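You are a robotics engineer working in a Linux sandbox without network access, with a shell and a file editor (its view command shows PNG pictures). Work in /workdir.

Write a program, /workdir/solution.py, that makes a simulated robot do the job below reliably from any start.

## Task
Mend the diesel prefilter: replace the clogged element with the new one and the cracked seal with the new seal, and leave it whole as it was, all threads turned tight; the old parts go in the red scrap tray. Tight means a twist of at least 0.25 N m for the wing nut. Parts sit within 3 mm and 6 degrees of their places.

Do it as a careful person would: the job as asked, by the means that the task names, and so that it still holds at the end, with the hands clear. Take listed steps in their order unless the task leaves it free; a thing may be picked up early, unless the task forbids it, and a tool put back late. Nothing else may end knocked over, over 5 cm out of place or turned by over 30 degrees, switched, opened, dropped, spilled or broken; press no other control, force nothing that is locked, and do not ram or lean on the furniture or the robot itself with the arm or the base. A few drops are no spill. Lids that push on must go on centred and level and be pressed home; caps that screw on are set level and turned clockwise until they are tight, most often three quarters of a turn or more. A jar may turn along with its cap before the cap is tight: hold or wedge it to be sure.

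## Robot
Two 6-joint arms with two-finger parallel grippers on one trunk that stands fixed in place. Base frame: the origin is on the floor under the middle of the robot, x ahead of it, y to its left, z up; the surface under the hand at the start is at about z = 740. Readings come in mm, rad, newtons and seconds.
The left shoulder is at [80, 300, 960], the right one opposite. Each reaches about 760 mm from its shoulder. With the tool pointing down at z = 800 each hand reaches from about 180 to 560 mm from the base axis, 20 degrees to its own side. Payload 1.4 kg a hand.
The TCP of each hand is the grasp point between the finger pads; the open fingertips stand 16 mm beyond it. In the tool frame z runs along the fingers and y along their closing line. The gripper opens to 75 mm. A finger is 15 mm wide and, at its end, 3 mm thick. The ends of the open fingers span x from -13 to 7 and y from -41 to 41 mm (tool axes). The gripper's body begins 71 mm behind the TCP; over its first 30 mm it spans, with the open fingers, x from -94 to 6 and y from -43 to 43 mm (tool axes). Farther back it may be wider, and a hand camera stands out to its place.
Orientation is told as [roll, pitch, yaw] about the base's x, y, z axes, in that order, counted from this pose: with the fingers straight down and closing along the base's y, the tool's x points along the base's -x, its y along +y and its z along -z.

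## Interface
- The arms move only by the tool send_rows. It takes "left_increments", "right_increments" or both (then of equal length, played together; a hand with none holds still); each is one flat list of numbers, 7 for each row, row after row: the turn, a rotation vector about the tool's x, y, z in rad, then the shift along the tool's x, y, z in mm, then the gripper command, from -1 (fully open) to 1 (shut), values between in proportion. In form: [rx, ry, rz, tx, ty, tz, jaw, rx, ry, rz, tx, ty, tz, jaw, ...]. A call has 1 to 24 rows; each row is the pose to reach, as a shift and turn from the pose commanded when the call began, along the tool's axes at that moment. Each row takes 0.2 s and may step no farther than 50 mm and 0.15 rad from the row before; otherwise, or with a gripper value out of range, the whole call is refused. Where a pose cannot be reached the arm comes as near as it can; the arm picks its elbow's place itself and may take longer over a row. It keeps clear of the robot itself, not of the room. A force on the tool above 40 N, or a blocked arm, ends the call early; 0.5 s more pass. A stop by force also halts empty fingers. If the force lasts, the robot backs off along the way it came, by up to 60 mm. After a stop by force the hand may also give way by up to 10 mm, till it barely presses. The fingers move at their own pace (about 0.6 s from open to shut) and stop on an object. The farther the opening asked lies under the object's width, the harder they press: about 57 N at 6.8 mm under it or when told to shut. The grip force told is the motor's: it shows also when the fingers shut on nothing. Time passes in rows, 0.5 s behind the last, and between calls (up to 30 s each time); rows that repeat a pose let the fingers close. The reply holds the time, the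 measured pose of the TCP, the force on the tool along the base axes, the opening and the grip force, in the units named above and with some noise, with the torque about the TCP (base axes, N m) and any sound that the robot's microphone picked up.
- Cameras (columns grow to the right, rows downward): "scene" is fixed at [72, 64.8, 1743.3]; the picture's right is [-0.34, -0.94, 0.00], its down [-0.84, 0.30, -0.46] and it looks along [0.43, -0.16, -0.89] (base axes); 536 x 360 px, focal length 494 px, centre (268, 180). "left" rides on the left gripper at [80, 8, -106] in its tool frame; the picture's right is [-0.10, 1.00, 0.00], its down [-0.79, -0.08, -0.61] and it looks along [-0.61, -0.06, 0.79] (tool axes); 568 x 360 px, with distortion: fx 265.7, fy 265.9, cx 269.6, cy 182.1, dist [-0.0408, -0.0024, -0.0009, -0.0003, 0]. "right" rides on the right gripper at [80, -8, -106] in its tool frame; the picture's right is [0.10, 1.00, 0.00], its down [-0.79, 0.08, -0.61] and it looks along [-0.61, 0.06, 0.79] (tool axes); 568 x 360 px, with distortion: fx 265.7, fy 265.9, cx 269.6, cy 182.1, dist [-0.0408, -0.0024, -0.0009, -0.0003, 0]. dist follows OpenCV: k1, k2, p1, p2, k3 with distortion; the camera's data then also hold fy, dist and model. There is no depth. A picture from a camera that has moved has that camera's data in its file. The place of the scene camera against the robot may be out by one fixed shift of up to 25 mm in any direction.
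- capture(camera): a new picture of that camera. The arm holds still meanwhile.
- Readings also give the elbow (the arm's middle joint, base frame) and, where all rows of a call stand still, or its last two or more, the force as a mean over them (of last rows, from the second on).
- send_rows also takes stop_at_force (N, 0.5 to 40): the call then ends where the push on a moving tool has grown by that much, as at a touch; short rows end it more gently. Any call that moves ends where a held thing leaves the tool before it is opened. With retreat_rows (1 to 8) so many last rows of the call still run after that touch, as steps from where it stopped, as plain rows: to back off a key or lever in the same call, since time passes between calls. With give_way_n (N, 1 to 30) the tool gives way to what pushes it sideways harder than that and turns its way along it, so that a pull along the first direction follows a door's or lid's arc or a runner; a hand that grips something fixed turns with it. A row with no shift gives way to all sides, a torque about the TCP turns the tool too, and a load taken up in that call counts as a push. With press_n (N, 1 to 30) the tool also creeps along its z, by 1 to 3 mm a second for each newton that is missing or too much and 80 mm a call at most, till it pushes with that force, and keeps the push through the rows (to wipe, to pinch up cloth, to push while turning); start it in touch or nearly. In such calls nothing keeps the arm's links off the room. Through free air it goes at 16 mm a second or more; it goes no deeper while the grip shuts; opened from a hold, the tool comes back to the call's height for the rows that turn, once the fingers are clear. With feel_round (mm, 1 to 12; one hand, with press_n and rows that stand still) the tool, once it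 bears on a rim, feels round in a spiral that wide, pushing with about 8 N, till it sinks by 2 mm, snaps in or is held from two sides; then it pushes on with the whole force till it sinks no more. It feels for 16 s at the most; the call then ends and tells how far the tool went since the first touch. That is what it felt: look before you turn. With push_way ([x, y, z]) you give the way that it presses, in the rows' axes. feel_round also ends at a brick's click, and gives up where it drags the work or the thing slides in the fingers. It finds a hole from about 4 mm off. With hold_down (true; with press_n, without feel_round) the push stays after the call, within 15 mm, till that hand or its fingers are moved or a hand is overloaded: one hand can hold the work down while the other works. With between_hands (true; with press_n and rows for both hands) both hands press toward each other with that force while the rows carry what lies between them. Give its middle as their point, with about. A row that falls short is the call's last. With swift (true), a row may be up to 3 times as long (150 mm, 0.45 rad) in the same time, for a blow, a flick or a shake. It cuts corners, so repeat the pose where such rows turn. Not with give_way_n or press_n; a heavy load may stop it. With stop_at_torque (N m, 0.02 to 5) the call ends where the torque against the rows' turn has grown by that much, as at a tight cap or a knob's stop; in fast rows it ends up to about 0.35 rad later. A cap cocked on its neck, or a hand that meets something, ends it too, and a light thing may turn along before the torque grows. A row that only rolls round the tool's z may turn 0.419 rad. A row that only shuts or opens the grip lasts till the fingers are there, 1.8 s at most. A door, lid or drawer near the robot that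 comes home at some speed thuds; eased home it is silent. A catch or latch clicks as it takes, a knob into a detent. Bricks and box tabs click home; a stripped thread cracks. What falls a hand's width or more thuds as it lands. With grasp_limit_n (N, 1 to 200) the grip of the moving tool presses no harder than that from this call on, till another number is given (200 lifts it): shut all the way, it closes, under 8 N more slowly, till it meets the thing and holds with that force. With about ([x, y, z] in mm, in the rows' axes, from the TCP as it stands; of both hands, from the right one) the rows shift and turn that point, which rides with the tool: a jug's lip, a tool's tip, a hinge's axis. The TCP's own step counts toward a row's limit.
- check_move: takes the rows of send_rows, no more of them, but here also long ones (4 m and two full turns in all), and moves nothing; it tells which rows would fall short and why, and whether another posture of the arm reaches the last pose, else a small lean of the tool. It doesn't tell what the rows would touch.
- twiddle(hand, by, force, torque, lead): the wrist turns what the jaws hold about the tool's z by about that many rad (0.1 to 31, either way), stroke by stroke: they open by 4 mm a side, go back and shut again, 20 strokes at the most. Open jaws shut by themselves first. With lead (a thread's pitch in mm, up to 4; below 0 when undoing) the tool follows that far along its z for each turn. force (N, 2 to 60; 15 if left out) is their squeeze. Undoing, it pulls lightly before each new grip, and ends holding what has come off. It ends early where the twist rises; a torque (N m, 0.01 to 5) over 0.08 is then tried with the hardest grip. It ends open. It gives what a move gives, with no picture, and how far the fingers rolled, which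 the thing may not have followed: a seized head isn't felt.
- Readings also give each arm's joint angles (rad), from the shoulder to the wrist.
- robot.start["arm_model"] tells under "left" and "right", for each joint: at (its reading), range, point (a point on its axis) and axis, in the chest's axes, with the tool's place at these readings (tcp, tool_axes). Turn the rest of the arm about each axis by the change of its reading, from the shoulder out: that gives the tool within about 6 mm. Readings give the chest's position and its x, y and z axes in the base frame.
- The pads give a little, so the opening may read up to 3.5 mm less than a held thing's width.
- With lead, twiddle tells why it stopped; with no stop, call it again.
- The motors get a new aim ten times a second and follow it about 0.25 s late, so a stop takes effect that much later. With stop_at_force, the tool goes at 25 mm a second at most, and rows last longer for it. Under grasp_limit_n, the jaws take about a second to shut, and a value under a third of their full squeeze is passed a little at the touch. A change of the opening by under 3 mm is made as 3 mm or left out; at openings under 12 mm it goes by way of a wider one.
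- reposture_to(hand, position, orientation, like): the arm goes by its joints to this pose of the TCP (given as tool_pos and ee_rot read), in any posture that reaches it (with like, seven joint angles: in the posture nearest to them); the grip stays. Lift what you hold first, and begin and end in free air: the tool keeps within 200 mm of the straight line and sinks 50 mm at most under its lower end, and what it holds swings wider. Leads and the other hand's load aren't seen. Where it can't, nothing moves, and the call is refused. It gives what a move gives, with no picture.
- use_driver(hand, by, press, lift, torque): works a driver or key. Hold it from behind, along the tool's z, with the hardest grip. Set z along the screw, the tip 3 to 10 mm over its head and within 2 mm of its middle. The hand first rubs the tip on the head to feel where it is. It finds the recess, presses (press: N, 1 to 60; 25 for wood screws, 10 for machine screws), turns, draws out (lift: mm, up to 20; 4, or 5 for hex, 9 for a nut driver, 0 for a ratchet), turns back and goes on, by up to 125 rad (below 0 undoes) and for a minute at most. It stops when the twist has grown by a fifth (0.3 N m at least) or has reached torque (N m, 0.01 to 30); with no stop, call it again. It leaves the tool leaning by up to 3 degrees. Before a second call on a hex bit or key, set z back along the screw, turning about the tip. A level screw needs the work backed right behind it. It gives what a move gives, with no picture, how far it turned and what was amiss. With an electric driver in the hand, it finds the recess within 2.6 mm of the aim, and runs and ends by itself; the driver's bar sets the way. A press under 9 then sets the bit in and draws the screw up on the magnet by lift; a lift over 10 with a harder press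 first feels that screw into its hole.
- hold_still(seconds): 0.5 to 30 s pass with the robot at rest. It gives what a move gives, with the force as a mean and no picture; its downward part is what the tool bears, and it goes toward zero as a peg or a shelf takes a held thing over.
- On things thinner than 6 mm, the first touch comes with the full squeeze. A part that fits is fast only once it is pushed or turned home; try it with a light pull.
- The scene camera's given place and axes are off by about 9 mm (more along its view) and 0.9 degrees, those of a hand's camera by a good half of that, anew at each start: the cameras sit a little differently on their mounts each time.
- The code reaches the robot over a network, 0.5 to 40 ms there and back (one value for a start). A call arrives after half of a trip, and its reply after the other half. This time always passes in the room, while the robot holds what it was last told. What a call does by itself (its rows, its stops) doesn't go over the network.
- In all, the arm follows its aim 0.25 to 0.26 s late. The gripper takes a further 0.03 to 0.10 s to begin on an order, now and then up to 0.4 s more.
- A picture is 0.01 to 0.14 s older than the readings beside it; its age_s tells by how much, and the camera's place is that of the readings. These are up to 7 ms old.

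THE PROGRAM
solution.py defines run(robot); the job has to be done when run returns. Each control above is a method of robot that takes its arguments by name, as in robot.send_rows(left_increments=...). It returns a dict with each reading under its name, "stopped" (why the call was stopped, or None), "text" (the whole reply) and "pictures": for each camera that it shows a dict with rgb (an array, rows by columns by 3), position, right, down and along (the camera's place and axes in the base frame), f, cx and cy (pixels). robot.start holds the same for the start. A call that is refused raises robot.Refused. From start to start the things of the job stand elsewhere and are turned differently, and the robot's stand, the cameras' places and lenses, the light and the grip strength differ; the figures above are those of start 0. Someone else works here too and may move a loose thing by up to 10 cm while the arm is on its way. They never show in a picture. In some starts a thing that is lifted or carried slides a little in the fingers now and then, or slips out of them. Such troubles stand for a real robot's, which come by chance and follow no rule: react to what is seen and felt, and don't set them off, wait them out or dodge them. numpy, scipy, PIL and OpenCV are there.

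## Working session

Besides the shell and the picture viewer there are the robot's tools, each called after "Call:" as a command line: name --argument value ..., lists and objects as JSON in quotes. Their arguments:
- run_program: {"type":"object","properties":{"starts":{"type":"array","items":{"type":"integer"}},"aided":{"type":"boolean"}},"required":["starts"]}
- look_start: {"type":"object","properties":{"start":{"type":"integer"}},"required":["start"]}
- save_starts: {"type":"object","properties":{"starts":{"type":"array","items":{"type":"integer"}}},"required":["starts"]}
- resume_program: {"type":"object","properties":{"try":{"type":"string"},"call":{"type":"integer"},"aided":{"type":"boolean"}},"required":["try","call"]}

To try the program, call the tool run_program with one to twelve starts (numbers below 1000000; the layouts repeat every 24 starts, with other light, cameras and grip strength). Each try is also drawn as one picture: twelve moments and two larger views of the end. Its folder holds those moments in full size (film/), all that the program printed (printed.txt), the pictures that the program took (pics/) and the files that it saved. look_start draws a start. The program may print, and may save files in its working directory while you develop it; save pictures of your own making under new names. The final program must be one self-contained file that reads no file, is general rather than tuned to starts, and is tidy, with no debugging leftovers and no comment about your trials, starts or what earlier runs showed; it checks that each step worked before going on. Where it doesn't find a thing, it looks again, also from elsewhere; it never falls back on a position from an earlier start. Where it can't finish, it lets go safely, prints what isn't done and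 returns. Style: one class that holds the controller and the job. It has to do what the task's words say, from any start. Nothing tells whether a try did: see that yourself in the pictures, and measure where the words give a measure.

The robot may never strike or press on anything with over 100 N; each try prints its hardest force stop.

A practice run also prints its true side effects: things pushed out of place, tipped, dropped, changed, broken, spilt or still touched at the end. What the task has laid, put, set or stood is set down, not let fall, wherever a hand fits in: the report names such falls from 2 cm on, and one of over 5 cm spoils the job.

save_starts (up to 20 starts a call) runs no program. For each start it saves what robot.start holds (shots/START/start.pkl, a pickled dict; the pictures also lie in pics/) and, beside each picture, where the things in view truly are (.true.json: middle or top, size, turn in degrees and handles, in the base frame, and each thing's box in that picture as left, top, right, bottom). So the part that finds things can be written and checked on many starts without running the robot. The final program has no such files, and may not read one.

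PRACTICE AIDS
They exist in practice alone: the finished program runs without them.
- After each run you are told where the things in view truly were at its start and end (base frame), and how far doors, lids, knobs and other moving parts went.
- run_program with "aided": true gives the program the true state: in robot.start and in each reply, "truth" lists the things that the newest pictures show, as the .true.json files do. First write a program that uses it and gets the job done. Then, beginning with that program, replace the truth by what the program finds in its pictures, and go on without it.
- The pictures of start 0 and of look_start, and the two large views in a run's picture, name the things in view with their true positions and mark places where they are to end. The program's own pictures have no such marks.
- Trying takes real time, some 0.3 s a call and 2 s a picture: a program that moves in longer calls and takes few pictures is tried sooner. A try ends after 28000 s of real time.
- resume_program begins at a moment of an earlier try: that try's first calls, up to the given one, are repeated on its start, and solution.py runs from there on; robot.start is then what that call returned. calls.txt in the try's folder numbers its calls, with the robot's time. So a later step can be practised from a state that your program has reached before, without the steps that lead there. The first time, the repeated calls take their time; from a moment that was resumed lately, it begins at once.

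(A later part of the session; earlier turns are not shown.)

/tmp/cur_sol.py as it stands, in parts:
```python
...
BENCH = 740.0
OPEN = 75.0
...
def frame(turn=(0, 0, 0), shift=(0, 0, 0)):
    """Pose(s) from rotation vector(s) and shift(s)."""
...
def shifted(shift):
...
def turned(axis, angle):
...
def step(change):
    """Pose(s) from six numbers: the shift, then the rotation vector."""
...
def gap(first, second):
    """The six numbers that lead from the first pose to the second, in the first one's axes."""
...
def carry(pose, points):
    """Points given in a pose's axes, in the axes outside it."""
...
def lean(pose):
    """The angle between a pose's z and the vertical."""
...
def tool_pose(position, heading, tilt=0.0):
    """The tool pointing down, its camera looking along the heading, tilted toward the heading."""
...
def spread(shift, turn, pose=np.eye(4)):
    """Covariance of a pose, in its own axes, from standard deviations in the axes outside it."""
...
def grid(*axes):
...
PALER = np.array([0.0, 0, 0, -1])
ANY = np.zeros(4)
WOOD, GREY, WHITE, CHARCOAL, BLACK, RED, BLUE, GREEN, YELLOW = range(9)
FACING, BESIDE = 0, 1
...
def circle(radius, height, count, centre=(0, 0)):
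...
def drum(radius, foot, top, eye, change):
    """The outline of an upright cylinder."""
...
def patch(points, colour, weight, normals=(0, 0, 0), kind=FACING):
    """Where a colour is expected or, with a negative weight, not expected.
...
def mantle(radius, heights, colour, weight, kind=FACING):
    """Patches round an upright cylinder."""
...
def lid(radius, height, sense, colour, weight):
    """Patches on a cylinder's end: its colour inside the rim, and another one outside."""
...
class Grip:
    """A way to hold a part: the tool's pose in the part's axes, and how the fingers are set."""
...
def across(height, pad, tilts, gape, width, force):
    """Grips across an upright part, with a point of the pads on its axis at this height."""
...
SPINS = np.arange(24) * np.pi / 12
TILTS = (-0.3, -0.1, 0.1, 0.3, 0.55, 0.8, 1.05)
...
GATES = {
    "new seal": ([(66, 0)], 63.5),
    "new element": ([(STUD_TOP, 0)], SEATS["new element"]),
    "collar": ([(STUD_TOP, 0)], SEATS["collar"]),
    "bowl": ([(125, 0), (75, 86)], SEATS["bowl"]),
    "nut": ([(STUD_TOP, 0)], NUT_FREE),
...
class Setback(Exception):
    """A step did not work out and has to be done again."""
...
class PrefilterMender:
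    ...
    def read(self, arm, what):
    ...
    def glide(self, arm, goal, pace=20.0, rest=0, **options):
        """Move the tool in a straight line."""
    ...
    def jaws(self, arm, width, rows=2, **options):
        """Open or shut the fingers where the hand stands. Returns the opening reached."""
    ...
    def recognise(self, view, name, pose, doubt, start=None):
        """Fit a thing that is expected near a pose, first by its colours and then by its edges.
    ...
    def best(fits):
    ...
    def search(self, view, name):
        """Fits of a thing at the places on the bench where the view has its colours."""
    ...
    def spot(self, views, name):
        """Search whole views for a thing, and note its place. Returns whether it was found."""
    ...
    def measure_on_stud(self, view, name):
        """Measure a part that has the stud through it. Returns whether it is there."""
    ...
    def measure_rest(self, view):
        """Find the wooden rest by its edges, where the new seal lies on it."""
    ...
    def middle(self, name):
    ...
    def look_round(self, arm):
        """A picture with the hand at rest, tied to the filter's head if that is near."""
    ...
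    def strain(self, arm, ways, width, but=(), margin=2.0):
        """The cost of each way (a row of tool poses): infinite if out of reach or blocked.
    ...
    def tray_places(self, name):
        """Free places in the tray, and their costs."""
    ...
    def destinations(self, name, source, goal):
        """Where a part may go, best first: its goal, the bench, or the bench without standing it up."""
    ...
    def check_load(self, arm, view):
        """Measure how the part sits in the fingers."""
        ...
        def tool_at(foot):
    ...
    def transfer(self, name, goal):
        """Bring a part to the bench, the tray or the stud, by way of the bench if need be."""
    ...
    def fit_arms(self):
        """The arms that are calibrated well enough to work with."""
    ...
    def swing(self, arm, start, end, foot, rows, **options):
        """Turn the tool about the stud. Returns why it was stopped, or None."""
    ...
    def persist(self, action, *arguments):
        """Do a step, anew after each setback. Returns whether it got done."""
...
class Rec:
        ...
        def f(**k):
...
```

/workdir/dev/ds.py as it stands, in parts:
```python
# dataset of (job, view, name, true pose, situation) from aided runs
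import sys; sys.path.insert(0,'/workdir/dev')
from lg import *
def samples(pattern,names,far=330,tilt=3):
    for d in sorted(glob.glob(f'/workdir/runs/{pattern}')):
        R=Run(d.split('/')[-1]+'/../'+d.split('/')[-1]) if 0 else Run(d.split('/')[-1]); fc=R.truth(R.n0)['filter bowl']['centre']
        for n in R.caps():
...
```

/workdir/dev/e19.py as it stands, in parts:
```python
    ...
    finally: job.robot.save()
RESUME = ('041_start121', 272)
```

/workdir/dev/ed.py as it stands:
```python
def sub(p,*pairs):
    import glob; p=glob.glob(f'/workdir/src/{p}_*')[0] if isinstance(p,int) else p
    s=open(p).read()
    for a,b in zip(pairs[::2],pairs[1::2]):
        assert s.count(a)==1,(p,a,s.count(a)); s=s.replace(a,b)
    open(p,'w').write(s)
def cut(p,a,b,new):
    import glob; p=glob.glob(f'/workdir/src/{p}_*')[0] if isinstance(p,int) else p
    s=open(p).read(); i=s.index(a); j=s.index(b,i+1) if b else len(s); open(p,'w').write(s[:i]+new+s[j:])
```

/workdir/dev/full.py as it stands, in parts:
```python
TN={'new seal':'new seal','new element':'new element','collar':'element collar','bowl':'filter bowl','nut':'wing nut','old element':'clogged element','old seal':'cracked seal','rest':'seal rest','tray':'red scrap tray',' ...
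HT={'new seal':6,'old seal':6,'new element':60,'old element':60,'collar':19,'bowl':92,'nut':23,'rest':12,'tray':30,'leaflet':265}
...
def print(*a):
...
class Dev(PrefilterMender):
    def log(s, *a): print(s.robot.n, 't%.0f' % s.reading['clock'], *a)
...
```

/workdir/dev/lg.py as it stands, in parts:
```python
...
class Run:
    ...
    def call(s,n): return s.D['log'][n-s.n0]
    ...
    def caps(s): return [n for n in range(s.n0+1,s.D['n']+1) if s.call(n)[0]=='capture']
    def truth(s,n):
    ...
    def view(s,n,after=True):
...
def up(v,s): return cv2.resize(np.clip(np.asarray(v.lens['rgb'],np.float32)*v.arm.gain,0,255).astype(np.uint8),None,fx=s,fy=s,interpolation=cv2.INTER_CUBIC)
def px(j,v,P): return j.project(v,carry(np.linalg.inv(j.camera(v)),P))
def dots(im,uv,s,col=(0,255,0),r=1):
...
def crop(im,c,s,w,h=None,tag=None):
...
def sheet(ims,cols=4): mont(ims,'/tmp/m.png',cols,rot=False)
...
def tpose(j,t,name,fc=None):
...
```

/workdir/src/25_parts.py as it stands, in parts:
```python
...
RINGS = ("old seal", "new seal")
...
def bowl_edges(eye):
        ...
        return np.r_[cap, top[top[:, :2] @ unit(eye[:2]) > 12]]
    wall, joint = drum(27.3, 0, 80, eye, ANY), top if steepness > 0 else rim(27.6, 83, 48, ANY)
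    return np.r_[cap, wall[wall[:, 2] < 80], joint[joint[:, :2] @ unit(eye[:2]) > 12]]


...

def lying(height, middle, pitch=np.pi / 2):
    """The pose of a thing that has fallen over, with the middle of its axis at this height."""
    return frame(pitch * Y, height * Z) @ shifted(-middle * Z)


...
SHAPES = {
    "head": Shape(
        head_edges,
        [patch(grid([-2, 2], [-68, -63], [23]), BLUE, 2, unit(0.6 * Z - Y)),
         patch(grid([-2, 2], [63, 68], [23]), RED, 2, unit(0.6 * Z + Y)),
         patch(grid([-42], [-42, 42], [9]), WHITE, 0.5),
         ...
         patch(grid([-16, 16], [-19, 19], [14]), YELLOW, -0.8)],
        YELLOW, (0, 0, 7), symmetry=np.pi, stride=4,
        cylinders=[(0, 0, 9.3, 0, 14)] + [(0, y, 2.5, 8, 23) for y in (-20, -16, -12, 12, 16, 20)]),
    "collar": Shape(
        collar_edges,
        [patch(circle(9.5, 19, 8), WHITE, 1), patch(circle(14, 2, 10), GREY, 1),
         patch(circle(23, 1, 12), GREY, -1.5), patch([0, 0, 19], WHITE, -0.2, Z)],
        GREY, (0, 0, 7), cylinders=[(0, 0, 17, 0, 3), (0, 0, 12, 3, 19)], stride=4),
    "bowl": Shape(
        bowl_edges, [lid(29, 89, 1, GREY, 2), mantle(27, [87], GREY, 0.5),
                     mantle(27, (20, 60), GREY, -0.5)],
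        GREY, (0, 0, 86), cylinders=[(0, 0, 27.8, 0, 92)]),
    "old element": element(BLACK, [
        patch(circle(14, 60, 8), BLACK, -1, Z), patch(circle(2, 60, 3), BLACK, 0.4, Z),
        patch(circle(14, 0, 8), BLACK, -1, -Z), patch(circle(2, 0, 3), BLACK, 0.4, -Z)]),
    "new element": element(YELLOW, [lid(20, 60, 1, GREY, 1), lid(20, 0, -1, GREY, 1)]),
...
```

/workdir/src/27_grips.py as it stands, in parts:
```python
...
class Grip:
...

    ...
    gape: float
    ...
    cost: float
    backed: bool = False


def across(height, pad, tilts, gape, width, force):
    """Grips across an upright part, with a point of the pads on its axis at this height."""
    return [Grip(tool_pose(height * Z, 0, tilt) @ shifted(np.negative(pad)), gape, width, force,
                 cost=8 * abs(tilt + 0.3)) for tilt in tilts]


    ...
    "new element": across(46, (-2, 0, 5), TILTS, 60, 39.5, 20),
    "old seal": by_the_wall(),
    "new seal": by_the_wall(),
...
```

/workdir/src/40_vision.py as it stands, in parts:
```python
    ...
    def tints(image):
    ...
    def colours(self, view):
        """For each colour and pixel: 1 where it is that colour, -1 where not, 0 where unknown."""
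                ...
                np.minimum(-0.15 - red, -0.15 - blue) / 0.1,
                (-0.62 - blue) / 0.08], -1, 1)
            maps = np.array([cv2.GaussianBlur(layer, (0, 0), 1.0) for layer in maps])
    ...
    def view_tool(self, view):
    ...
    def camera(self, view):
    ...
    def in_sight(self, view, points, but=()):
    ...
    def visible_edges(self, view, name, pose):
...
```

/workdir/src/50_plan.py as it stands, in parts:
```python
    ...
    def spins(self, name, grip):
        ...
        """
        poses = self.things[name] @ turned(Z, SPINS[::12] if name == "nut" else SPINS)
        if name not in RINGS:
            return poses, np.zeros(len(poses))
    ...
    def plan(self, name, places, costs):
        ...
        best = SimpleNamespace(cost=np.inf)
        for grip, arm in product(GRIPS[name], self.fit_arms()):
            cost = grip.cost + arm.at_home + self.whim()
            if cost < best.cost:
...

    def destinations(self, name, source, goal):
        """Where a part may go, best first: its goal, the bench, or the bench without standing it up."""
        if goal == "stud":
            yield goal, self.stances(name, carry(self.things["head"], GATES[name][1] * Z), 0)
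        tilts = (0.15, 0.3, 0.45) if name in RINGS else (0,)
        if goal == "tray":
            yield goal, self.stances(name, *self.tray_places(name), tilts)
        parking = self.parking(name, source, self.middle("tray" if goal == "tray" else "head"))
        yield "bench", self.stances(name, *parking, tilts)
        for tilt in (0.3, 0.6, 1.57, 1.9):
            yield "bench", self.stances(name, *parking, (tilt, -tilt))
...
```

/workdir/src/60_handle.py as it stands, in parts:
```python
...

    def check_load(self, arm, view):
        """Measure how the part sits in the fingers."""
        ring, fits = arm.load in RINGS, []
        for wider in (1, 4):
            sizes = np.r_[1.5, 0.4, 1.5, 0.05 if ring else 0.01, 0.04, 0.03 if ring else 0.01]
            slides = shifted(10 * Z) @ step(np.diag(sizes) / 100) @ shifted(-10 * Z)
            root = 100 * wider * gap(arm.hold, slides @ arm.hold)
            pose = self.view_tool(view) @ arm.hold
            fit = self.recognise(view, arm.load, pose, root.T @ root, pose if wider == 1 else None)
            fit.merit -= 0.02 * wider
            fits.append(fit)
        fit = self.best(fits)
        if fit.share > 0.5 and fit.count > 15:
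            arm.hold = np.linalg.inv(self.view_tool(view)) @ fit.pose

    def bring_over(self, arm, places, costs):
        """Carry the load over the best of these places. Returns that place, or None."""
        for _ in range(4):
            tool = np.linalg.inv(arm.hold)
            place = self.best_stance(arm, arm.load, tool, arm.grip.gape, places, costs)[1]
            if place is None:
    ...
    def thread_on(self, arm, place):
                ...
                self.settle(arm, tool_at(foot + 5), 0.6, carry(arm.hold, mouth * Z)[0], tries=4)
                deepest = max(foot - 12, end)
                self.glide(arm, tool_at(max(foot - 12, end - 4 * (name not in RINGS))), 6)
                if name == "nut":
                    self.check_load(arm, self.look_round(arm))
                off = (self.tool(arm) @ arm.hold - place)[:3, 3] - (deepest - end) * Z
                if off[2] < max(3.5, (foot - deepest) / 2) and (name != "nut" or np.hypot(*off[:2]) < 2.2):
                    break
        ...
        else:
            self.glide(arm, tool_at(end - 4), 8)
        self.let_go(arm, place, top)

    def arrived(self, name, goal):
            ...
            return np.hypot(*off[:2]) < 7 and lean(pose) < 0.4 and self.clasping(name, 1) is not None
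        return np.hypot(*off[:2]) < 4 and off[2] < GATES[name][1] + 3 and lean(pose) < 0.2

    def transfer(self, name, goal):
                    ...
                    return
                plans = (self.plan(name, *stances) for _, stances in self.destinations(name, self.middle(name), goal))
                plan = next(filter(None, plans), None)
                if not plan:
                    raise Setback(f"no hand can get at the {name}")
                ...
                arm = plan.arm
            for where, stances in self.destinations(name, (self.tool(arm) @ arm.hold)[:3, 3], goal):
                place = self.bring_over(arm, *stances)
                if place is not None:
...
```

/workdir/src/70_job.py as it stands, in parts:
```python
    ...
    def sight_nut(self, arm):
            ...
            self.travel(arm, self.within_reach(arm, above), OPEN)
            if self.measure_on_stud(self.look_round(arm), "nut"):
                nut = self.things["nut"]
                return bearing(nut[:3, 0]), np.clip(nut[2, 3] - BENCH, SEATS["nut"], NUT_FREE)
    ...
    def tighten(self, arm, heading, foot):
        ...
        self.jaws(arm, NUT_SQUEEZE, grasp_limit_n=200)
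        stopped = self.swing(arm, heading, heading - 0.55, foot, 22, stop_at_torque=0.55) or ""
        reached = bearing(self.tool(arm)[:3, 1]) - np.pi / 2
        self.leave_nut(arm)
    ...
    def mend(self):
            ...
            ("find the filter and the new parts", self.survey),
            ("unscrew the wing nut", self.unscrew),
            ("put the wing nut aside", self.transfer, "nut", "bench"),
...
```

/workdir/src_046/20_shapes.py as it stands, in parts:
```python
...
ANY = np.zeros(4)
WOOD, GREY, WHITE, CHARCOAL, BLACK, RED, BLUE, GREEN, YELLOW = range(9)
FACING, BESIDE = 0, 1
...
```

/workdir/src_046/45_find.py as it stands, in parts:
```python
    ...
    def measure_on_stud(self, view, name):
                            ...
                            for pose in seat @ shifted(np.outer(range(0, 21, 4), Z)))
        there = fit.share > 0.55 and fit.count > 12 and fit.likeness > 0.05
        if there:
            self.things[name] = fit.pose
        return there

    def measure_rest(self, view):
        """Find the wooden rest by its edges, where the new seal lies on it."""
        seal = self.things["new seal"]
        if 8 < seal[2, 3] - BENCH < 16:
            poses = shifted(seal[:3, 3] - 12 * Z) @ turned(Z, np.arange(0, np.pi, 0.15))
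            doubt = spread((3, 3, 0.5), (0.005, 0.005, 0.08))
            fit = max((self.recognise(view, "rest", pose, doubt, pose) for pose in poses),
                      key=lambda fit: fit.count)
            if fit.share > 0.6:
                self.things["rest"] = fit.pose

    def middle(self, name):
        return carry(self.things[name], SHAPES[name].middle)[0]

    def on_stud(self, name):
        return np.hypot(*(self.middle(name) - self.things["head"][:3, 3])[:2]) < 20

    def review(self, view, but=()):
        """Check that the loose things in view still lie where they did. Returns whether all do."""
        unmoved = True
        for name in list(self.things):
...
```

```bash
cd /workdir/dev; cat > /tmp/e.py <<'E'
import sys; sys.path.insert(0,'/workdir/dev')
from ed import *
cut(60,'    def check_load(','    def bring_over','''    def check_load(self, arm, view):
        """Measure how the part sits in the fingers: much as before, or slid and swung between them."""
        def slid(change):
            return shifted(10 * Z) @ change @ shifted(-10 * Z) @ arm.hold

        name, tool = arm.load, self.view_tool(view)
        sizes = (1.5, 0.4, 1.5, 0.05, 0.05, 0.03) if name in RINGS else (1.5, 0.4, 1.5, 0.01, 0.05, 0.01)
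        root = 100 * gap(arm.hold, slid(step(np.diag(sizes) / 100)))
        pose, doubt = tool @ arm.hold, root.T @ root
        near = self.recognise(view, name, pose, doubt, pose)
        starts = [None, near.pose]
        if near.share < 0.75:
            swings, drops = grid([-0.2, 0, 0.2], np.arange(0, SHAPES[name].bounds[1][2] / 3.5, 5)).T
            starts += list(tool @ slid(turned(Y, swings)) @ shifted(np.outer(drops, -Z)))
        far = self.best(self.recognise(view, name, pose, 16 * doubt, start) for start in starts)
        fit = far if far.merit > near.merit + 0.06 else near
        if fit.share > 0.5 and fit.count > 15:
            arm.hold = np.linalg.inv(tool) @ fit.pose

''')
cut(45,'    def measure_rest(','    def middle','''    def measure_rest(self, view):
        """Find the wooden rest by its edges, and so tell whether the new seal lies on it."""
        def at_height(height):
            ray = (seal - self.camera(view))[:3, 3]
            return shifted(ray * (BENCH + height - seal[2, 3]) / ray[2]) @ seal

        seal = self.things["new seal"]
        poses = shifted(at_height(12)[:3, 3] - 12 * Z) @ turned(Z, np.arange(0, np.pi, 0.15))
        if "rest" in self.things:
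            poses = np.r_[poses, shifted(grid(*[range(-18, 19, 6)] * 2, [0])) @ self.things["rest"]]
        doubt = spread((3, 3, 0.5), (0.005, 0.005, 0.08))
        fit = max((self.recognise(view, "rest", pose, doubt, pose) for pose in poses),
                  key=lambda fit: fit.count)
        if fit.share > 0.6 and fit.count > 25:
            self.things["rest"] = fit.pose
        on_rest = "rest" in self.things and np.linalg.norm(self.middle("rest") - seal[:3, 3]) < 35
        if lean(seal) < 0.1 and abs(seal[2, 3] - BENCH - 12 * on_rest) < 7:
            self.things["new seal"] = at_height(12 * on_rest)

''')
sub(70,'''        stopped = self.swing(arm, heading, heading - 0.55, foot, 22, stop_at_torque=0.55) or ""
''','''        torque = float(np.clip(0.0095 * self.read(arm, "finger_force"), 0.38, 0.5))
        stopped = self.swing(arm, heading, heading - 0.55, foot, 22, stop_at_torque=torque) or ""
''')
E
python /tmp/e.py
(python v6.py '047_*' bowl 'new element' collar > /tmp/o1 &  python v6.py '047_*' nut 'new seal' 'old seal' 'old element' > /tmp/o2; wait); cat /tmp/o1 /tmp/o2 | grep -E "^\(|hand" | cut -c1-150
```

```text
('bowl', 'bench') 34 ok 1.00 xy [1.  2.3] z [-1.   0.1  1.4] lean [0. 0.] like [0.84 0.95] share [0.87 1.  ]
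('bowl', 'hand') 65 ok 1.00 xy [0.8 2. ] z [-1.   0.8  1.9] lean [-1.  1.] like [0.35 0.49] share [0.86 0.92]
('bowl', 'stud') 40 ok 1.00 xy [0.3 1.9] z [-0.   0.4  3.8] lean [-2.  1.] like [0.44 0.66] share [0.74 0.87]
('collar', 'bench') 34 ok 1.00 xy [1.5 3.3] z [-0.9 -0.1  1.7] lean [0. 0.] like [0.88 0.92] share [0.87 0.94]
('collar', 'hand') 11 ok 1.00 xy [0.6 1. ] z [-0.6  0.5  2.3] lean [-0.  1.] like [0.04 0.14] share [0.82 0.86]
('collar', 'stud') 33 ok 1.00 xy [0.5 1. ] z [0.5 1.1 5.5] lean [0. 0.] like [0.22 0.55] share [0.77 0.89]
('new element', 'bench') 32 ok 0.97 xy [0.8 4.3] z [-1.7  0.   1.4] lean [0. 3.] like [0.33 0.66] share [0.81 0.9 ]
('new element', 'hand') 13 ok 1.00 xy [0.5 1.1] z [-1.4  0.6  1. ] lean [-1.  1.] like [0.3  0.43] share [0.81 0.85]
('new element', 'stud') 15 ok 1.00 xy [0.8 1.6] z [0.4 1.3 6.9] lean [0. 1.] like [0.55 0.67] share [0.74 0.89]
('new seal', 'bench') 40 ok 0.97 xy [1.6 3.5] z [-1.3  0.   1. ] lean [0. 0.] like [0.77 0.93] share [0.82 0.95]
('new seal', 'hand') 27 ok 1.00 xy [0.8 1.5] z [-0.3  0.7  1.4] lean [-1.  1.] like [0.64 0.74] share [0.89 0.97]
('new seal', 'stud') 34 ok 1.00 xy [0.3 1.1] z [0.4 1.4 2.1] lean [-0.  3.] like [0.55 0.6 ] share [0.85 1.  ]
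('nut', 'bench') 48 ok 0.98 xy [1.4 3. ] z [-1.3  0.   1.6] lean [0. 0.] like [0.58 0.92] share [0.71 0.89]
('nut', 'hand') 20 ok 0.95 xy [0.5 0.9] z [-0.9  0.4  1.7] lean [-1.  1.] like [0.09 0.19] share [0.64 0.84]
('nut', 'stud') 114 ok 0.93 xy [0.3 0.8] z [-0.3  0.4  6.3] lean [0. 1.] like [0.69 0.83] share [0.37 0.83]
('old element', 'stud') 21 ok 1.00 xy [0.5 1.9] z [0.6 1.5 6.9] lean [0. 1.] like [0.51 0.57] share [0.75 0.9 ]
('old element', 'tray') 57 ok 1.00 xy [0.9 3.5] z [-0.6  0.5  1.2] lean [0. 1.] like [0.8 0.9] share [0.89 0.96]
('old seal', 'stud') 33 ok 0.97 xy [0.7 2. ] z [-0.8  0.7  1.8] lean [-0.  3.] like [0.71 0.78] share [0.62 0.7 ]
('old seal', 'tray') 27 ok 0.81 xy [1.2 3.1] z [-0.6  0.6  2. ] lean [0. 0.] like [0.48 0.93] share [0.48 0.7 ]
```

```bash
cd /workdir; cat /tmp/o1 /tmp/o2 | grep -v "^(" | grep stud | cut -c1-100 | awk 'NR%2==1'; for s in 148 156; do sed -n '/STEP transfer bowl stud/,/STEP screw_on/p' runs/047_start$s/trace.txt | grep -v -E 'measure|picked' | cut -c1-130; done
```

```text
148/147 collar stud True [-0.4  0.8  5.6] lean 0/0 [0.25 0.90 73]
156/123 bowl stud True [-0.5  0.3  3.7] lean 0/0 [0.54 0.75 44]
157/146 collar stud True [-0.3 -0.8  5.6] lean 0/0 [0.26 0.85 69]
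159/335 new element stud True [-1.5 -0.6 13.5] lean 0/0 [0.57 0.74 67]
162/121 bowl stud True [-0.6  1.3 13.1] lean 1/0 [0.38 0.90 53]
148/172 old element stud True [ 0.5 -0.5  6.9] lean 0/0 [0.54 0.82 75]
152/237 old seal stud False [ 2.3  0.8 -0.7] lean 7/0 [0.82 0.57 39]
156/531 nut stud False [0.2 0.3 6.4] lean 0/0 [0.87 0.35 23]
156/546 nut stud False [ 0.5 -0.2  6.3] lean 0/0 [0.87 0.30 20]
156/565 nut stud False [0.  0.5 6.3] lean 0/0 [0.88 0.33 22]
156/590 nut stud False [0.3 0.1 6.3] lean 0/0 [0.85 0.33 22]
158/182 old element stud True [ 0.5 -0.1  6.8] lean 1/0 [0.47 0.76 69]
346 t548 == STEP transfer bowl stud
349 t552 PICK bowl right grip 0 cost 2.3
360 t574 load bowl [0.52 0.78 46] change 2.7 2 open 54.0 at [ -1.9  -0.5 216.7] lean 3 err [-1.9  1.5  0.2] tilt 1
364 t577 load bowl [0.39 0.76 45] change 0.7 0 open 54.0 at [ -0.3  -0.7 178.3] lean 0 err [-2.3  1.3  0.3] tilt 2
369 t581 load bowl [0.44 0.79 46] change 4.1 3 open 54.0 at [ -0.2   1.2 178.4] lean 3 err [-2.2  1.2 -0.1] tilt 1
376 t586 load bowl [0.53 0.90 54] change 1.2 1 open 54.0 at [ -1.4  -0.8 178.7] lean 1 err [-1.4  1.2  0.2] tilt 1
380 t589 settle FAILED [ 1.44 -0.18  2.01]
384 t593 load bowl [0.39 0.93 55] change 2.2 1 open 54.0 at [ -1.6   0.8 126.3] lean 2 err [-1.6  0.8 -0.2] tilt 1
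387 t596 let go bowl off [ 1.9 -0.6  9.7] F [-3.  -0.5  6.4]
394 t605 head right False shift 0.0
394 t605 onstud bowl True [0.95 0.90 77] at [  0.1  -0.6 113.6] lean 0 err [-1.9  0.4  0.6] tilt 2
394 t605 PICK bowl right grip 0 cost 3.4
406 t628 load bowl [0.51 0.87 54] change 1.3 0 open 54.5 at [  0.7  -0.1 219.3] lean 0 err [-0.3 -0.1  4.8] tilt 0
409 t630 load bowl [0.44 0.79 48] change 0.9 0 open 54.5 at [ -0.8  -0.1 177. ] lean 1 err [ 0.2 -0.1  4. ] tilt 0
413 t633 settle FAILED [-0.06 -0.26  1.42]
417 t636 load bowl [0.45 0.92 56] change 1.2 1 open 54.5 at [ -0.2   0.2 126.5] lean 0 err [0.8 0.2 3. ] tilt 1
421 t639 load bowl [0.40 0.82 50] change 0.6 0 open 54.5 at [  0.9  -2.  127.1] lean 1 err [-0.1  0.   2.6] tilt 1
425 t642 settle FAILED [-0.16  0.95  0.75]
427 t645 let go bowl off [-0.3  0.   2.3] F [0.4 3.2 5.2]
434 t654 head right False shift 0.0
434 t654 onstud bowl True [0.94 0.84 70] at [ -0.8   0.4 102.4] lean 0 err [0.2 0.4 0.4] tilt 0
434 t654 == STEP screw_on
362 t583 == STEP transfer bowl stud
365 t587 PICK bowl right grip 0 cost 2.0
376 t603 load bowl [0.55 0.72 43] change 2.6 2 open 54.7 at [ -0.8  -2.8 215.9] lean 3 err [ 0.2 -1.8 -0.1] tilt 1
380 t606 load bowl [0.65 0.83 49] change 6.5 4 open 54.7 at [  0.2  -4.2 174.9] lean 4 err [ 0.2 -5.2 -2.1] tilt 2
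386 t611 load bowl [0.56 0.93 55] change 0.3 0 open 54.7 at [ -0.2   2.1 179.7] lean 0 err [-0.2 -2.9 -1.8] tilt 3
394 t617 load bowl [0.61 0.90 53] change 1.5 1 open 54.7 at [ -0.2  -1.6 179.4] lean 1 err [-0.2 -1.6 -1.6] tilt 1
398 t620 load bowl [0.51 0.97 57] change 1.4 1 open 54.7 at [  0.5  -2.  129.1] lean 1 err [ 0.5 -2.  -0.9] tilt 2
403 t625 let go bowl off [-0.2  2.1  8.1] F [-2.3 -2.1  6.6]
410 t634 onstud bowl True [0.65 0.83 71] at [ -0.4   0.7 113.7] lean 0 err [-0.4 -1.3  0.7] tilt 2
410 t634 PICK bowl right grip 0 cost 2.7
421 t648 load bowl [0.58 0.85 52] change 0.9 0 open 54.7 at [ -0.3   0.1 219.2] lean 0 err [-0.3 -0.9  0.7] tilt 1
424 t650 load bowl [0.61 0.84 51] change 0.4 0 open 54.7 at [ -0.7  -0.9 174.2] lean 0 err [ 0.3 -0.9  1.2] tilt 1
428 t653 settle FAILED [ 0.   -0.54 -1.51]
432 t656 load bowl [0.42 0.87 53] change 1.2 1 open 54.7 at [  1.   -0.5 129.1] lean 1 err [-0.  -0.5  0.6] tilt 1
437 t661 let go bowl off [ 0.4 -0.5  0.6] F [0.1 0.1 3. ]
444 t670 onstud bowl True [0.72 0.82 67] at [ -0.2   0.2 102.3] lean 0 err [-0.2  0.2  0.3] tilt 0
444 t670 == STEP screw_on
```

```bash
cd /workdir; grep -h -E 'onstud' runs/04[67]_*/trace.txt | python -c "
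import sys,re,numpy as np,collections
G=collections.defaultdict(list)
for l in sys.stdin:
    m=re.search(r'onstud (.*) (True|False) .*err \[(.*?)\]',l)
    if m and m[2]=='True':
        e=np.array(m[3].split(),float); G[m[1]].append(e[2])
        if abs(e[2])>2.6: print(l[:140].strip())
for k,v in G.items(): print(k,len(v),np.percentile(v,[0,5,50,95,100]).round(1))
"; cat > /tmp/a.py <<'E'
import sys; sys.path.insert(0,'/workdir/dev')
from ds import *
ims=[]
R=Run('041_start121'); fc=R.truth(R.n0)['filter bowl']['centre']; print(R.truth(R.D['n'])['wing nut']); c=[]
for n in R.caps():
    if n<445: continue
    j,v=R.view(n); T=R.truth(n); m=carry(tpose(j,T,'nut',fc),11.5*Z)[0]; uv=px(j,v,m)[0]; d=np.linalg.norm(j.camera(v)[:3,3]-m)
    if abs(uv[0]-270)<200 and 20<uv[1]<200: c.append((d,n,crop(up(v,d/60),uv,d/60,300,300,tag=f'{n} d{d:.0f}')))
c.sort(key=lambda x:x[0]); ims+=[x[2] for x in c[::max(1,len(c)//2)][:2]]
R=Run('047_start161'); j,v=R.view(130); m=carry(tpose(j,R.truth(130),'bowl',[450,50]),46*Z)[0]; uv=px(j,v,m)[0]; C=j.colours(v)
ims.append(crop(cv2.resize(np.uint8(127+127*np.dstack([C[WOOD],C[YELLOW],C[GREY]])[1:-1,1:-1]),None,fx=2.5,fy=2.5),uv,2.5,300,300))
ims.append(crop(cv2.resize(np.uint8(np.clip(-j.tints(v.image)[1]*280,0,255))[...,None].repeat(3,2),None,fx=2.5,fy=2.5),uv,2.5,300,300))
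sheet(ims,4)
E
python /tmp/a.py
```

```text
219 t344 onstud old seal True [0.87 0.80 52] at [ 0.2 -0.1 61.2] lean 8 err [ 1.2  0.9 -2.8] tilt 1
219 t341 onstud old seal True [0.84 0.78 51] at [ 1.4  0.1 60.3] lean 10 err [ 0.4  0.1 -3.7] tilt 1
321 t494 onstud new seal True [0.60 0.95 60] at [-1.9 -1.8 58. ] lean 2 err [-1.9 -1.8  5. ] tilt 0
336 t528 onstud new seal True [0.71 0.94 68] at [-0.2 -0.2 55.8] lean 1 err [-0.2 -0.2  2.8] tilt 0
408 t636 onstud bowl True [0.74 0.85 70] at [ -1.   -0.3 107.7] lean 1 err [-1.  -1.3  5.7] tilt 0
437 t671 onstud bowl True [0.75 0.77 63] at [ -0.5   0.  105.3] lean 0 err [-0.5  0.   3.3] tilt 0
478 t716 onstud bowl True [0.76 0.78 64] at [ -0.5  -0.  105.2] lean 0 err [-0.5 -0.   3.2] tilt 0
332 t515 onstud new element True [0.73 0.88 77] at [-0.2  1.2 97. ] lean 1 err [-0.2  1.2  4. ] tilt 0
322 t516 onstud new element True [0.67 0.84 74] at [-1.4 -0.8 96.4] lean 1 err [-1.4 -0.8  3.4] tilt 0
nut 208 [-0.6 -0.3  0.4  1.3  1.6]
bowl 51 [-0.1  0.   0.4  2.9  5.7]
collar 44 [0.4 0.5 1.  2.2 2.6]
old element 23 [0.3 0.4 0.8 1.5 2.1]
old seal 62 [-3.7 -2.5  0.6  1.3  2.4]
new seal 68 [-1.7 -1.1  1.3  2.4  5. ]
new element 23 [0.6 0.7 1.2 3.3 4. ]
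{'name': 'wing nut', 'centre': [229.0, -154.0, 749.0], 'size': [46.0, 19.0, 23.0], 'yaw': -96.0, 'tilt': 90, 'foot_top_z': [733.0, 765.0]}
```

View /tmp/m.png

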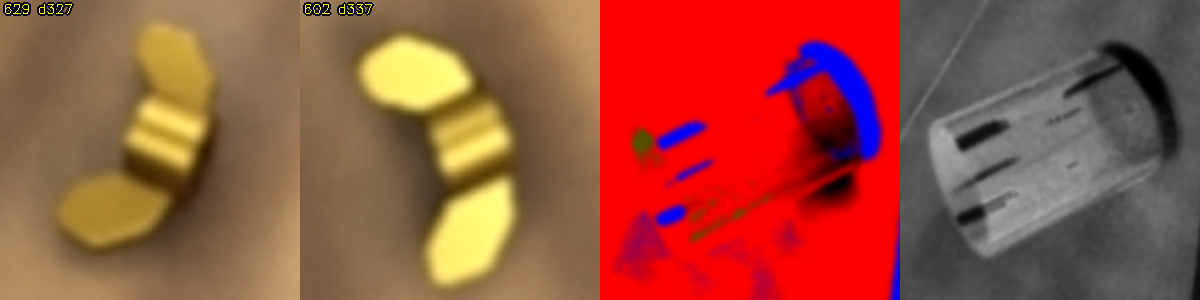

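```bash
cd /workdir/dev; cat > /tmp/e.py <<'E'
import sys; sys.path.insert(0,'/workdir/dev')
from ed import *
sub(20,'WOOD, GREY, WHITE, CHARCOAL, BLACK, RED, BLUE, GREEN, YELLOW = range(9)','WOOD, GREY, WHITE, CHARCOAL, BLACK, RED, BLUE, GREEN, YELLOW, AMBER = range(10)')
sub(40,'(-0.62 - blue) / 0.08], -1, 1)','(-0.62 - blue) / 0.08, (-0.43 - blue) / 0.06], -1, 1)')
sub(25,'drum(27.3, 0, 80, eye, ANY)','drum(27.3, 0, 80, eye, PALER)',
'''def lying(height, middle, pitch=np.pi / 2):
    """The pose of a thing that has fallen over, with the middle of its axis at this height."""
    return frame(pitch * Y, height * Z) @ shifted(-middle * Z)
''','''def lying(height, middle, pitch=np.pi / 2, roll=0.0):
    """The pose of a thing that has fallen over, with the middle of its axis at this height."""
    return frame(pitch * Y, height * Z) @ frame(roll * Z, -middle * Z)
''',
'''        YELLOW, (0, 0, 7), symmetry=np.pi, stride=4,
''','''        YELLOW, (0, 0, 7), symmetry=np.pi, stride=4,
        rests=[np.eye(4), lying(9, 7, roll=0.3), lying(9, 7, roll=-0.3), lying(11.3, 7, 2.23)],
''',
'''        [patch(circle(9.5, 19, 8), WHITE, 1), patch(circle(14, 2, 10), GREY, 1),
         patch(circle(23, 1, 12), GREY, -1.5), patch([0, 0, 19], WHITE, -0.2, Z)],
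        GREY, (0, 0, 7), cylinders=[(0, 0, 17, 0, 3), (0, 0, 12, 3, 19)], stride=4),
''','''        [patch(circle(9.5, 18, 8), WHITE, 1, Z), patch(circle(14, 2, 10), GREY, 1),
         patch(circle(9.5, 16, 8), GREY, 1, -Z), patch([0, 0, 19], WHITE, -0.2, Z),
         patch(circle(23, -2, 12), GREY, -1.5), mantle(17, [16], GREY, -1, BESIDE)],
        GREY, (0, 0, 7), cylinders=[(0, 0, 17, 0, 3), (0, 0, 12, 3, 19)], stride=4,
        rests=[np.eye(4), lying(15, 7, 1.87), lying(12, 7, np.pi)], yaw_stride=0.4),
''',
'''        bowl_edges, [lid(29, 89, 1, GREY, 2), mantle(27, [87], GREY, 0.5),
                     mantle(27, (20, 60), GREY, -0.5)],
        GREY, (0, 0, 86), cylinders=[(0, 0, 27.8, 0, 92)]),
''','''        bowl_edges,
        [lid(29, 89, 1, GREY, 2), mantle(27, [87], GREY, 1.5), mantle(27, (20, 60), GREY, -0.5),
         patch(np.r_[circle(20, 10, 6), circle(20, 45, 6)], AMBER, 1, -Z),
         mantle(34, (15, 50), AMBER, -1.5, BESIDE), mantle(34, [87], GREY, -1, BESIDE)],
        GREY, (0, 0, 86), cylinders=[(0, 0, 27.8, 0, 92)], rests=[np.eye(4), lying(27.6, 46)], hollow=26),
''')
sub(27,'''    backed: bool = False
''','''    backed: bool = False
    righting: bool = False
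''','''    """Grips across an upright part, with a point of the pads on its axis at this height."""
    return [Grip(tool_pose(height * Z, 0, tilt) @ shifted(np.negative(pad)), gape, width, force,
                 cost=8 * abs(tilt + 0.3)) for tilt in tilts]
''','''    """Grips across a part, with a point of the pads on its axis at this height.

    Those that come from far to the side only serve to stand a fallen part up.
    """
    return [Grip(tool_pose(height * Z, 0, tilt) @ shifted(np.negative(pad)), gape, width, force,
                 cost=8 * abs(tilt + 0.3) if abs(tilt) < 1 else 0, righting=abs(tilt) > 1)
            for tilt in tilts]
''')
cut(27,'TILTS = ','    "old seal": by','''TILTS = (-0.3, -0.1, 0.1, 0.3, 0.55, 0.8)
ALL_TILTS = TILTS + (1.05, 1.3, 1.57, 1.9, -1.05, -1.3, -1.57, -1.9)
GRIPS = {
    "nut": (across(16.5, (-2, 0, 5), TILTS, 58, 44.8, 30)
            + across(16.5, (-3.5, 0, 7), (1.05, 1.3, 1.57, -1.57, -1.9), 58, 44.5, 20)
            + across(16.5, (-4, 0, 10), (1.7, 2.1, -2.4), 58, 44.8, 30)),
    "bowl": across(72, (-2, 0, 5), ALL_TILTS, OPEN, 54.6, 25),
    "collar": (across(13, (-1, 0, 11), TILTS + (1.3, 1.57), 45, 22.8, 20)
               + across(1.5, (-1, 0, 10), (1.9, -1.9, 2.55, 2.8), 50, 33, 15)),
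    "old element": across(46, (-2, 0, 5), ALL_TILTS, 60, 39.5, 20),
    "new element": across(46, (-2, 0, 5), ALL_TILTS, 60, 39.5, 20),
''')
sub(50,'''        poses = self.things[name] @ turned(Z, SPINS[::12] if name == "nut" else SPINS)
''','''        spins = SPINS if name != "nut" else SPINS[[0, 12] + grip.righting * [1, 11, 13, 23]]
        poses = self.things[name] @ turned(Z, spins)
''','''        for grip, arm in product(GRIPS[name], self.fit_arms()):
''','''        grips = [grip for grip in GRIPS[name] if self.fallen(name) or not grip.righting]
        for grip, arm in product(grips, self.fit_arms()):
''','''    def destinations(self, name, source, goal):
        """Where a part may go, best first: its goal, the bench, or the bench without standing it up."""
        if goal == "stud":''','''    def destinations(self, name, source, goal, fallen):
        """Where a part may go, best first: its goal, the bench, or the bench without standing it up."""
        if goal == "stud" and not fallen:''',
'''        if goal == "tray":
            yield goal, self.stances(name, *self.tray_places(name), tilts)
''','''        if goal == "tray":
            yield goal, self.stances(name, *self.tray_places(name), tilts + fallen * (1.57, -1.57))
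''','for tilt in (0.3, 0.6, 1.57, 1.9):','for tilt in (0.25, 0.45, 1.57, 1.9):')
sub(45,'''    def on_stud(self''','''    def fallen(self, name):
        return bool(lean(self.things[name]) > 0.4) and name not in RINGS

    def on_stud(self''','''        there = fit.share > 0.55 and fit.count > 12 and fit.likeness > 0.05
''','''        there = fit.share > 0.55 and fit.count > 12 and fit.likeness > 0.05
        if not there and name not in RINGS:
            doubt = spread((4, 4, 5), (0.15, 0.15, 0.25))
            fit = self.best(self.recognise(view, name, seat @ frame(yaw * Z, 12 * Z), doubt)
                            for yaw in SPINS[:12:2])
            there = fit.sure
''')
sub(60,'''                deepest = max(foot - 12, end)
                self.glide(arm, tool_at(max(foot - 12, end - 4 * (name not in RINGS))), 6)
''','''                deepest = foot - 12 if foot > end + 20 else end
                self.glide(arm, tool_at(deepest - 4 * (deepest == end and name not in RINGS)), 6)
''','if off[2] < max(3.5, (foot - deepest) / 2) and','if off[2] < np.clip((foot - deepest) / 2, 3.5, 6) and',
'''        else:
            self.glide(arm, tool_at(end - 4), 8)
''','''        elif deepest > end:
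            self.glide(arm, tool_at(end - 4), 8)
''','''        return np.hypot(*off[:2]) < 4 and off[2] < GATES[name][1] + 3 and lean(pose) < 0.2
''','''        highest = GATES[name][1] + (3 if name == "nut" else 6.5)
        return np.hypot(*off[:2]) < 4 and off[2] < highest and lean(pose) < 0.2
''','''                plans = (self.plan(name, *stances) for _, stances in self.destinations(name, self.middle(name), goal))
                plan = next(filter(None, plans), None)
''','''                choices = self.destinations(name, self.middle(name), goal, self.fallen(name))
                plan = next(filter(None, (self.plan(name, *stances) for _, stances in choices)), None)
''','''            for where, stances in self.destinations(name, (self.tool(arm) @ arm.hold)[:3, 3], goal):
''','''            here = (self.tool(arm) @ arm.hold)[:3, 3]
            for where, stances in self.destinations(name, here, goal, arm.grip.righting):
''')
sub(70,'''            if self.measure_on_stud(self.look_round(arm), "nut"):
''','''            if self.measure_on_stud(self.look_round(arm), "nut") and self.arrived("nut", "stud"):
''')
E
python /tmp/e.py; cat > drop.py <<'E'

# practice-only: tip parts out of the fingers, then stand them up again
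Full = Dev
class Dev(Full):
    def tip(s, arm):
        n = arm.load; done = s.__dict__.setdefault('dropped', [])
        rng = np.random.default_rng(int(abs(s.things['head'][0, 3]) * 1000) + len(done))
        if n in done or n not in DROP: return
        done.append(n)
        if rng.random() > CHANCE: return
        T = s.tool(arm); c = shifted(T[:3, 3])
        for k in range(60):
            a = rng.uniform(0, 7); ang = rng.uniform(.7, 1.3) * (1 - k / 70) * (.5 if n in RINGS else 1)
            P = c @ turned(np.array([np.cos(a), np.sin(a), 0]), np.linspace(0, ang, 5)) @ np.linalg.inv(c) @ T
            if np.isfinite(s.strain(arm, P[None], OPEN, margin=10)[0]): s.glide(arm, P[-1]); break
        s.log('TIP', n, 'ang %.1f' % ang); arm.load, s.last_seen = None, (s.tool(arm) @ arm.hold)[:3, 3]; s.jaws(arm, OPEN, 4)
        raise Setback(f'the {n} was tipped out')
    def set_down(s, arm, place): s.tip(arm); super().set_down(arm, place)
    def pick(s, n, plan):
        super().pick(n, plan)
        if 'new' in n: s.tip(plan.arm)
    def arrived(s, n, goal): return super().arrived(n, goal) and not (SHORT and (s.fallen(n) or n not in s.__dict__.get('dropped', [])))
    def mend(s):
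        if not SHORT: return super().mend()
        s.persist(s.survey); s.persist(s.unscrew)
        for n in DROP:
            s.log('== STEP', n)
            for s.setbacks in (0, 0, 1, 2):
                try: s.transfer(n, 'bench'); break
                except (Setback, s.robot.Refused) as e: print('Setback:', e)
            else: print('Not done', n)
DROP = ['nut', 'bowl', 'collar', 'new element']; SHORT = True; CHANCE = 1; LIMIT = 20
E
cat > v9.py <<'E'
# spot fallen parts offline: v9.py PATTERN name [maxdist]
from ds import *
ims=[]
for d in sorted(glob.glob(f'/workdir/runs/{sys.argv[1]}')):
  R=Run(d.split('/')[-1]); fc=R.truth(R.n0)['filter bowl']['centre']; k=sys.argv[2]; cnt=0
  for n in R.caps():
    T={x['name']:x for x in R.call(n)[2].get('truth') or []}; t=T.get(TN[k])
    if not t or t['tilt']<40 or cnt>=int(sys.argv[3]): continue
    j,v=R.view(n); m=carry(tpose(j,T,k,fc),HT[k]/2*Z)[0]; uv=px(j,v,m)[0]; dist=np.linalg.norm(j.camera(v)[:3,3]-m)
    if v.arm.load or dist>420 or not j.in_sight(v,m+circle(HT[k]/2+10,0,8),[k]).all(): continue
    j.things.pop(k,0); F=[]; rec=j.recognise; j.recognise=lambda *a,**kw:(F.append(rec(*a,**kw)),F[-1])[1]; t0=time.time()
    ok=j.spot([v],k); f=j.best([f for f in F if f.sure or not ok]); cnt+=1; s=dist/(90 if HT[k]>50 else 50); im=up(v,s)
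    if f: dots(im,px(j,v,carry(f.pose,j.visible_edges(v,k,f.pose)[:,:3])),s,(0,255,255) if ok else (255,0,0),1.2); print(d[-3:],n,'d%.0f'%dist,ok,(carry(f.pose,HT[k]/2*Z)[0]-m).round(),'lean %.0f/%d'%(np.degrees(lean(f.pose)),t['tilt']),'[%.2f %.2f %d]'%(f.likeness,f.share,f.count),'%.1fs'%(time.time()-t0))
    ims.append(crop(im,uv,s,300,300,tag=f'{d[-3:]}/{n}'))
sheet(ims[:15],5)
E
python v9.py 047_start161 bowl 12;  python v9.py 041_start121 nut 10
```

```text
161 130 d308 True [-1. -4.  0.] lean 90/90 [0.66 0.81 89] 1.7s
161 159 d298 True [ 1. -3.  1.] lean 89/90 [0.62 0.75 80] 1.9s
161 179 d309 False [ -31. -105.    3.] lean 89/90 [0.76 0.18 19] 1.6s
161 207 d310 False [ 463. -109.   21.] lean 0/90 [0.41 0.42 55] 2.4s
161 275 d319 False [114. 203.  -1.] lean 90/90 [0.88 0.31 33] 1.8s
121 460 d330 False [ 3. -0.  3.] lean 90/90 [0.66 0.59 30] 0.8s
121 486 d332 False [2. 4. 0.] lean 128/90 [0.85 0.54 37] 0.9s
121 495 d343 False [-0.  0. -0.] lean 90/90 [0.61 0.62 30] 0.9s
121 507 d335 False [-2. -2.  1.] lean 90/90 [0.60 0.50 25] 0.9s
121 531 d396 True [-0.  2. -1.] lean 90/90 [0.97 0.85 56] 1.0s
121 534 d333 False [3. 4. 0.] lean 128/90 [0.84 0.51 35] 0.9s
121 543 d341 False [0. 1. 2.] lean 90/90 [0.47 0.58 30] 0.9s
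121 555 d337 False [-1.  2.  1.] lean 90/90 [0.46 0.47 24] 0.7s
121 581 d331 False [ 3.  4. -0.] lean 128/90 [0.86 0.50 34] 0.9s
121 590 d339 False [ -0. -13.   3.] lean 0/90 [0.40 0.23 15] 0.7s
```

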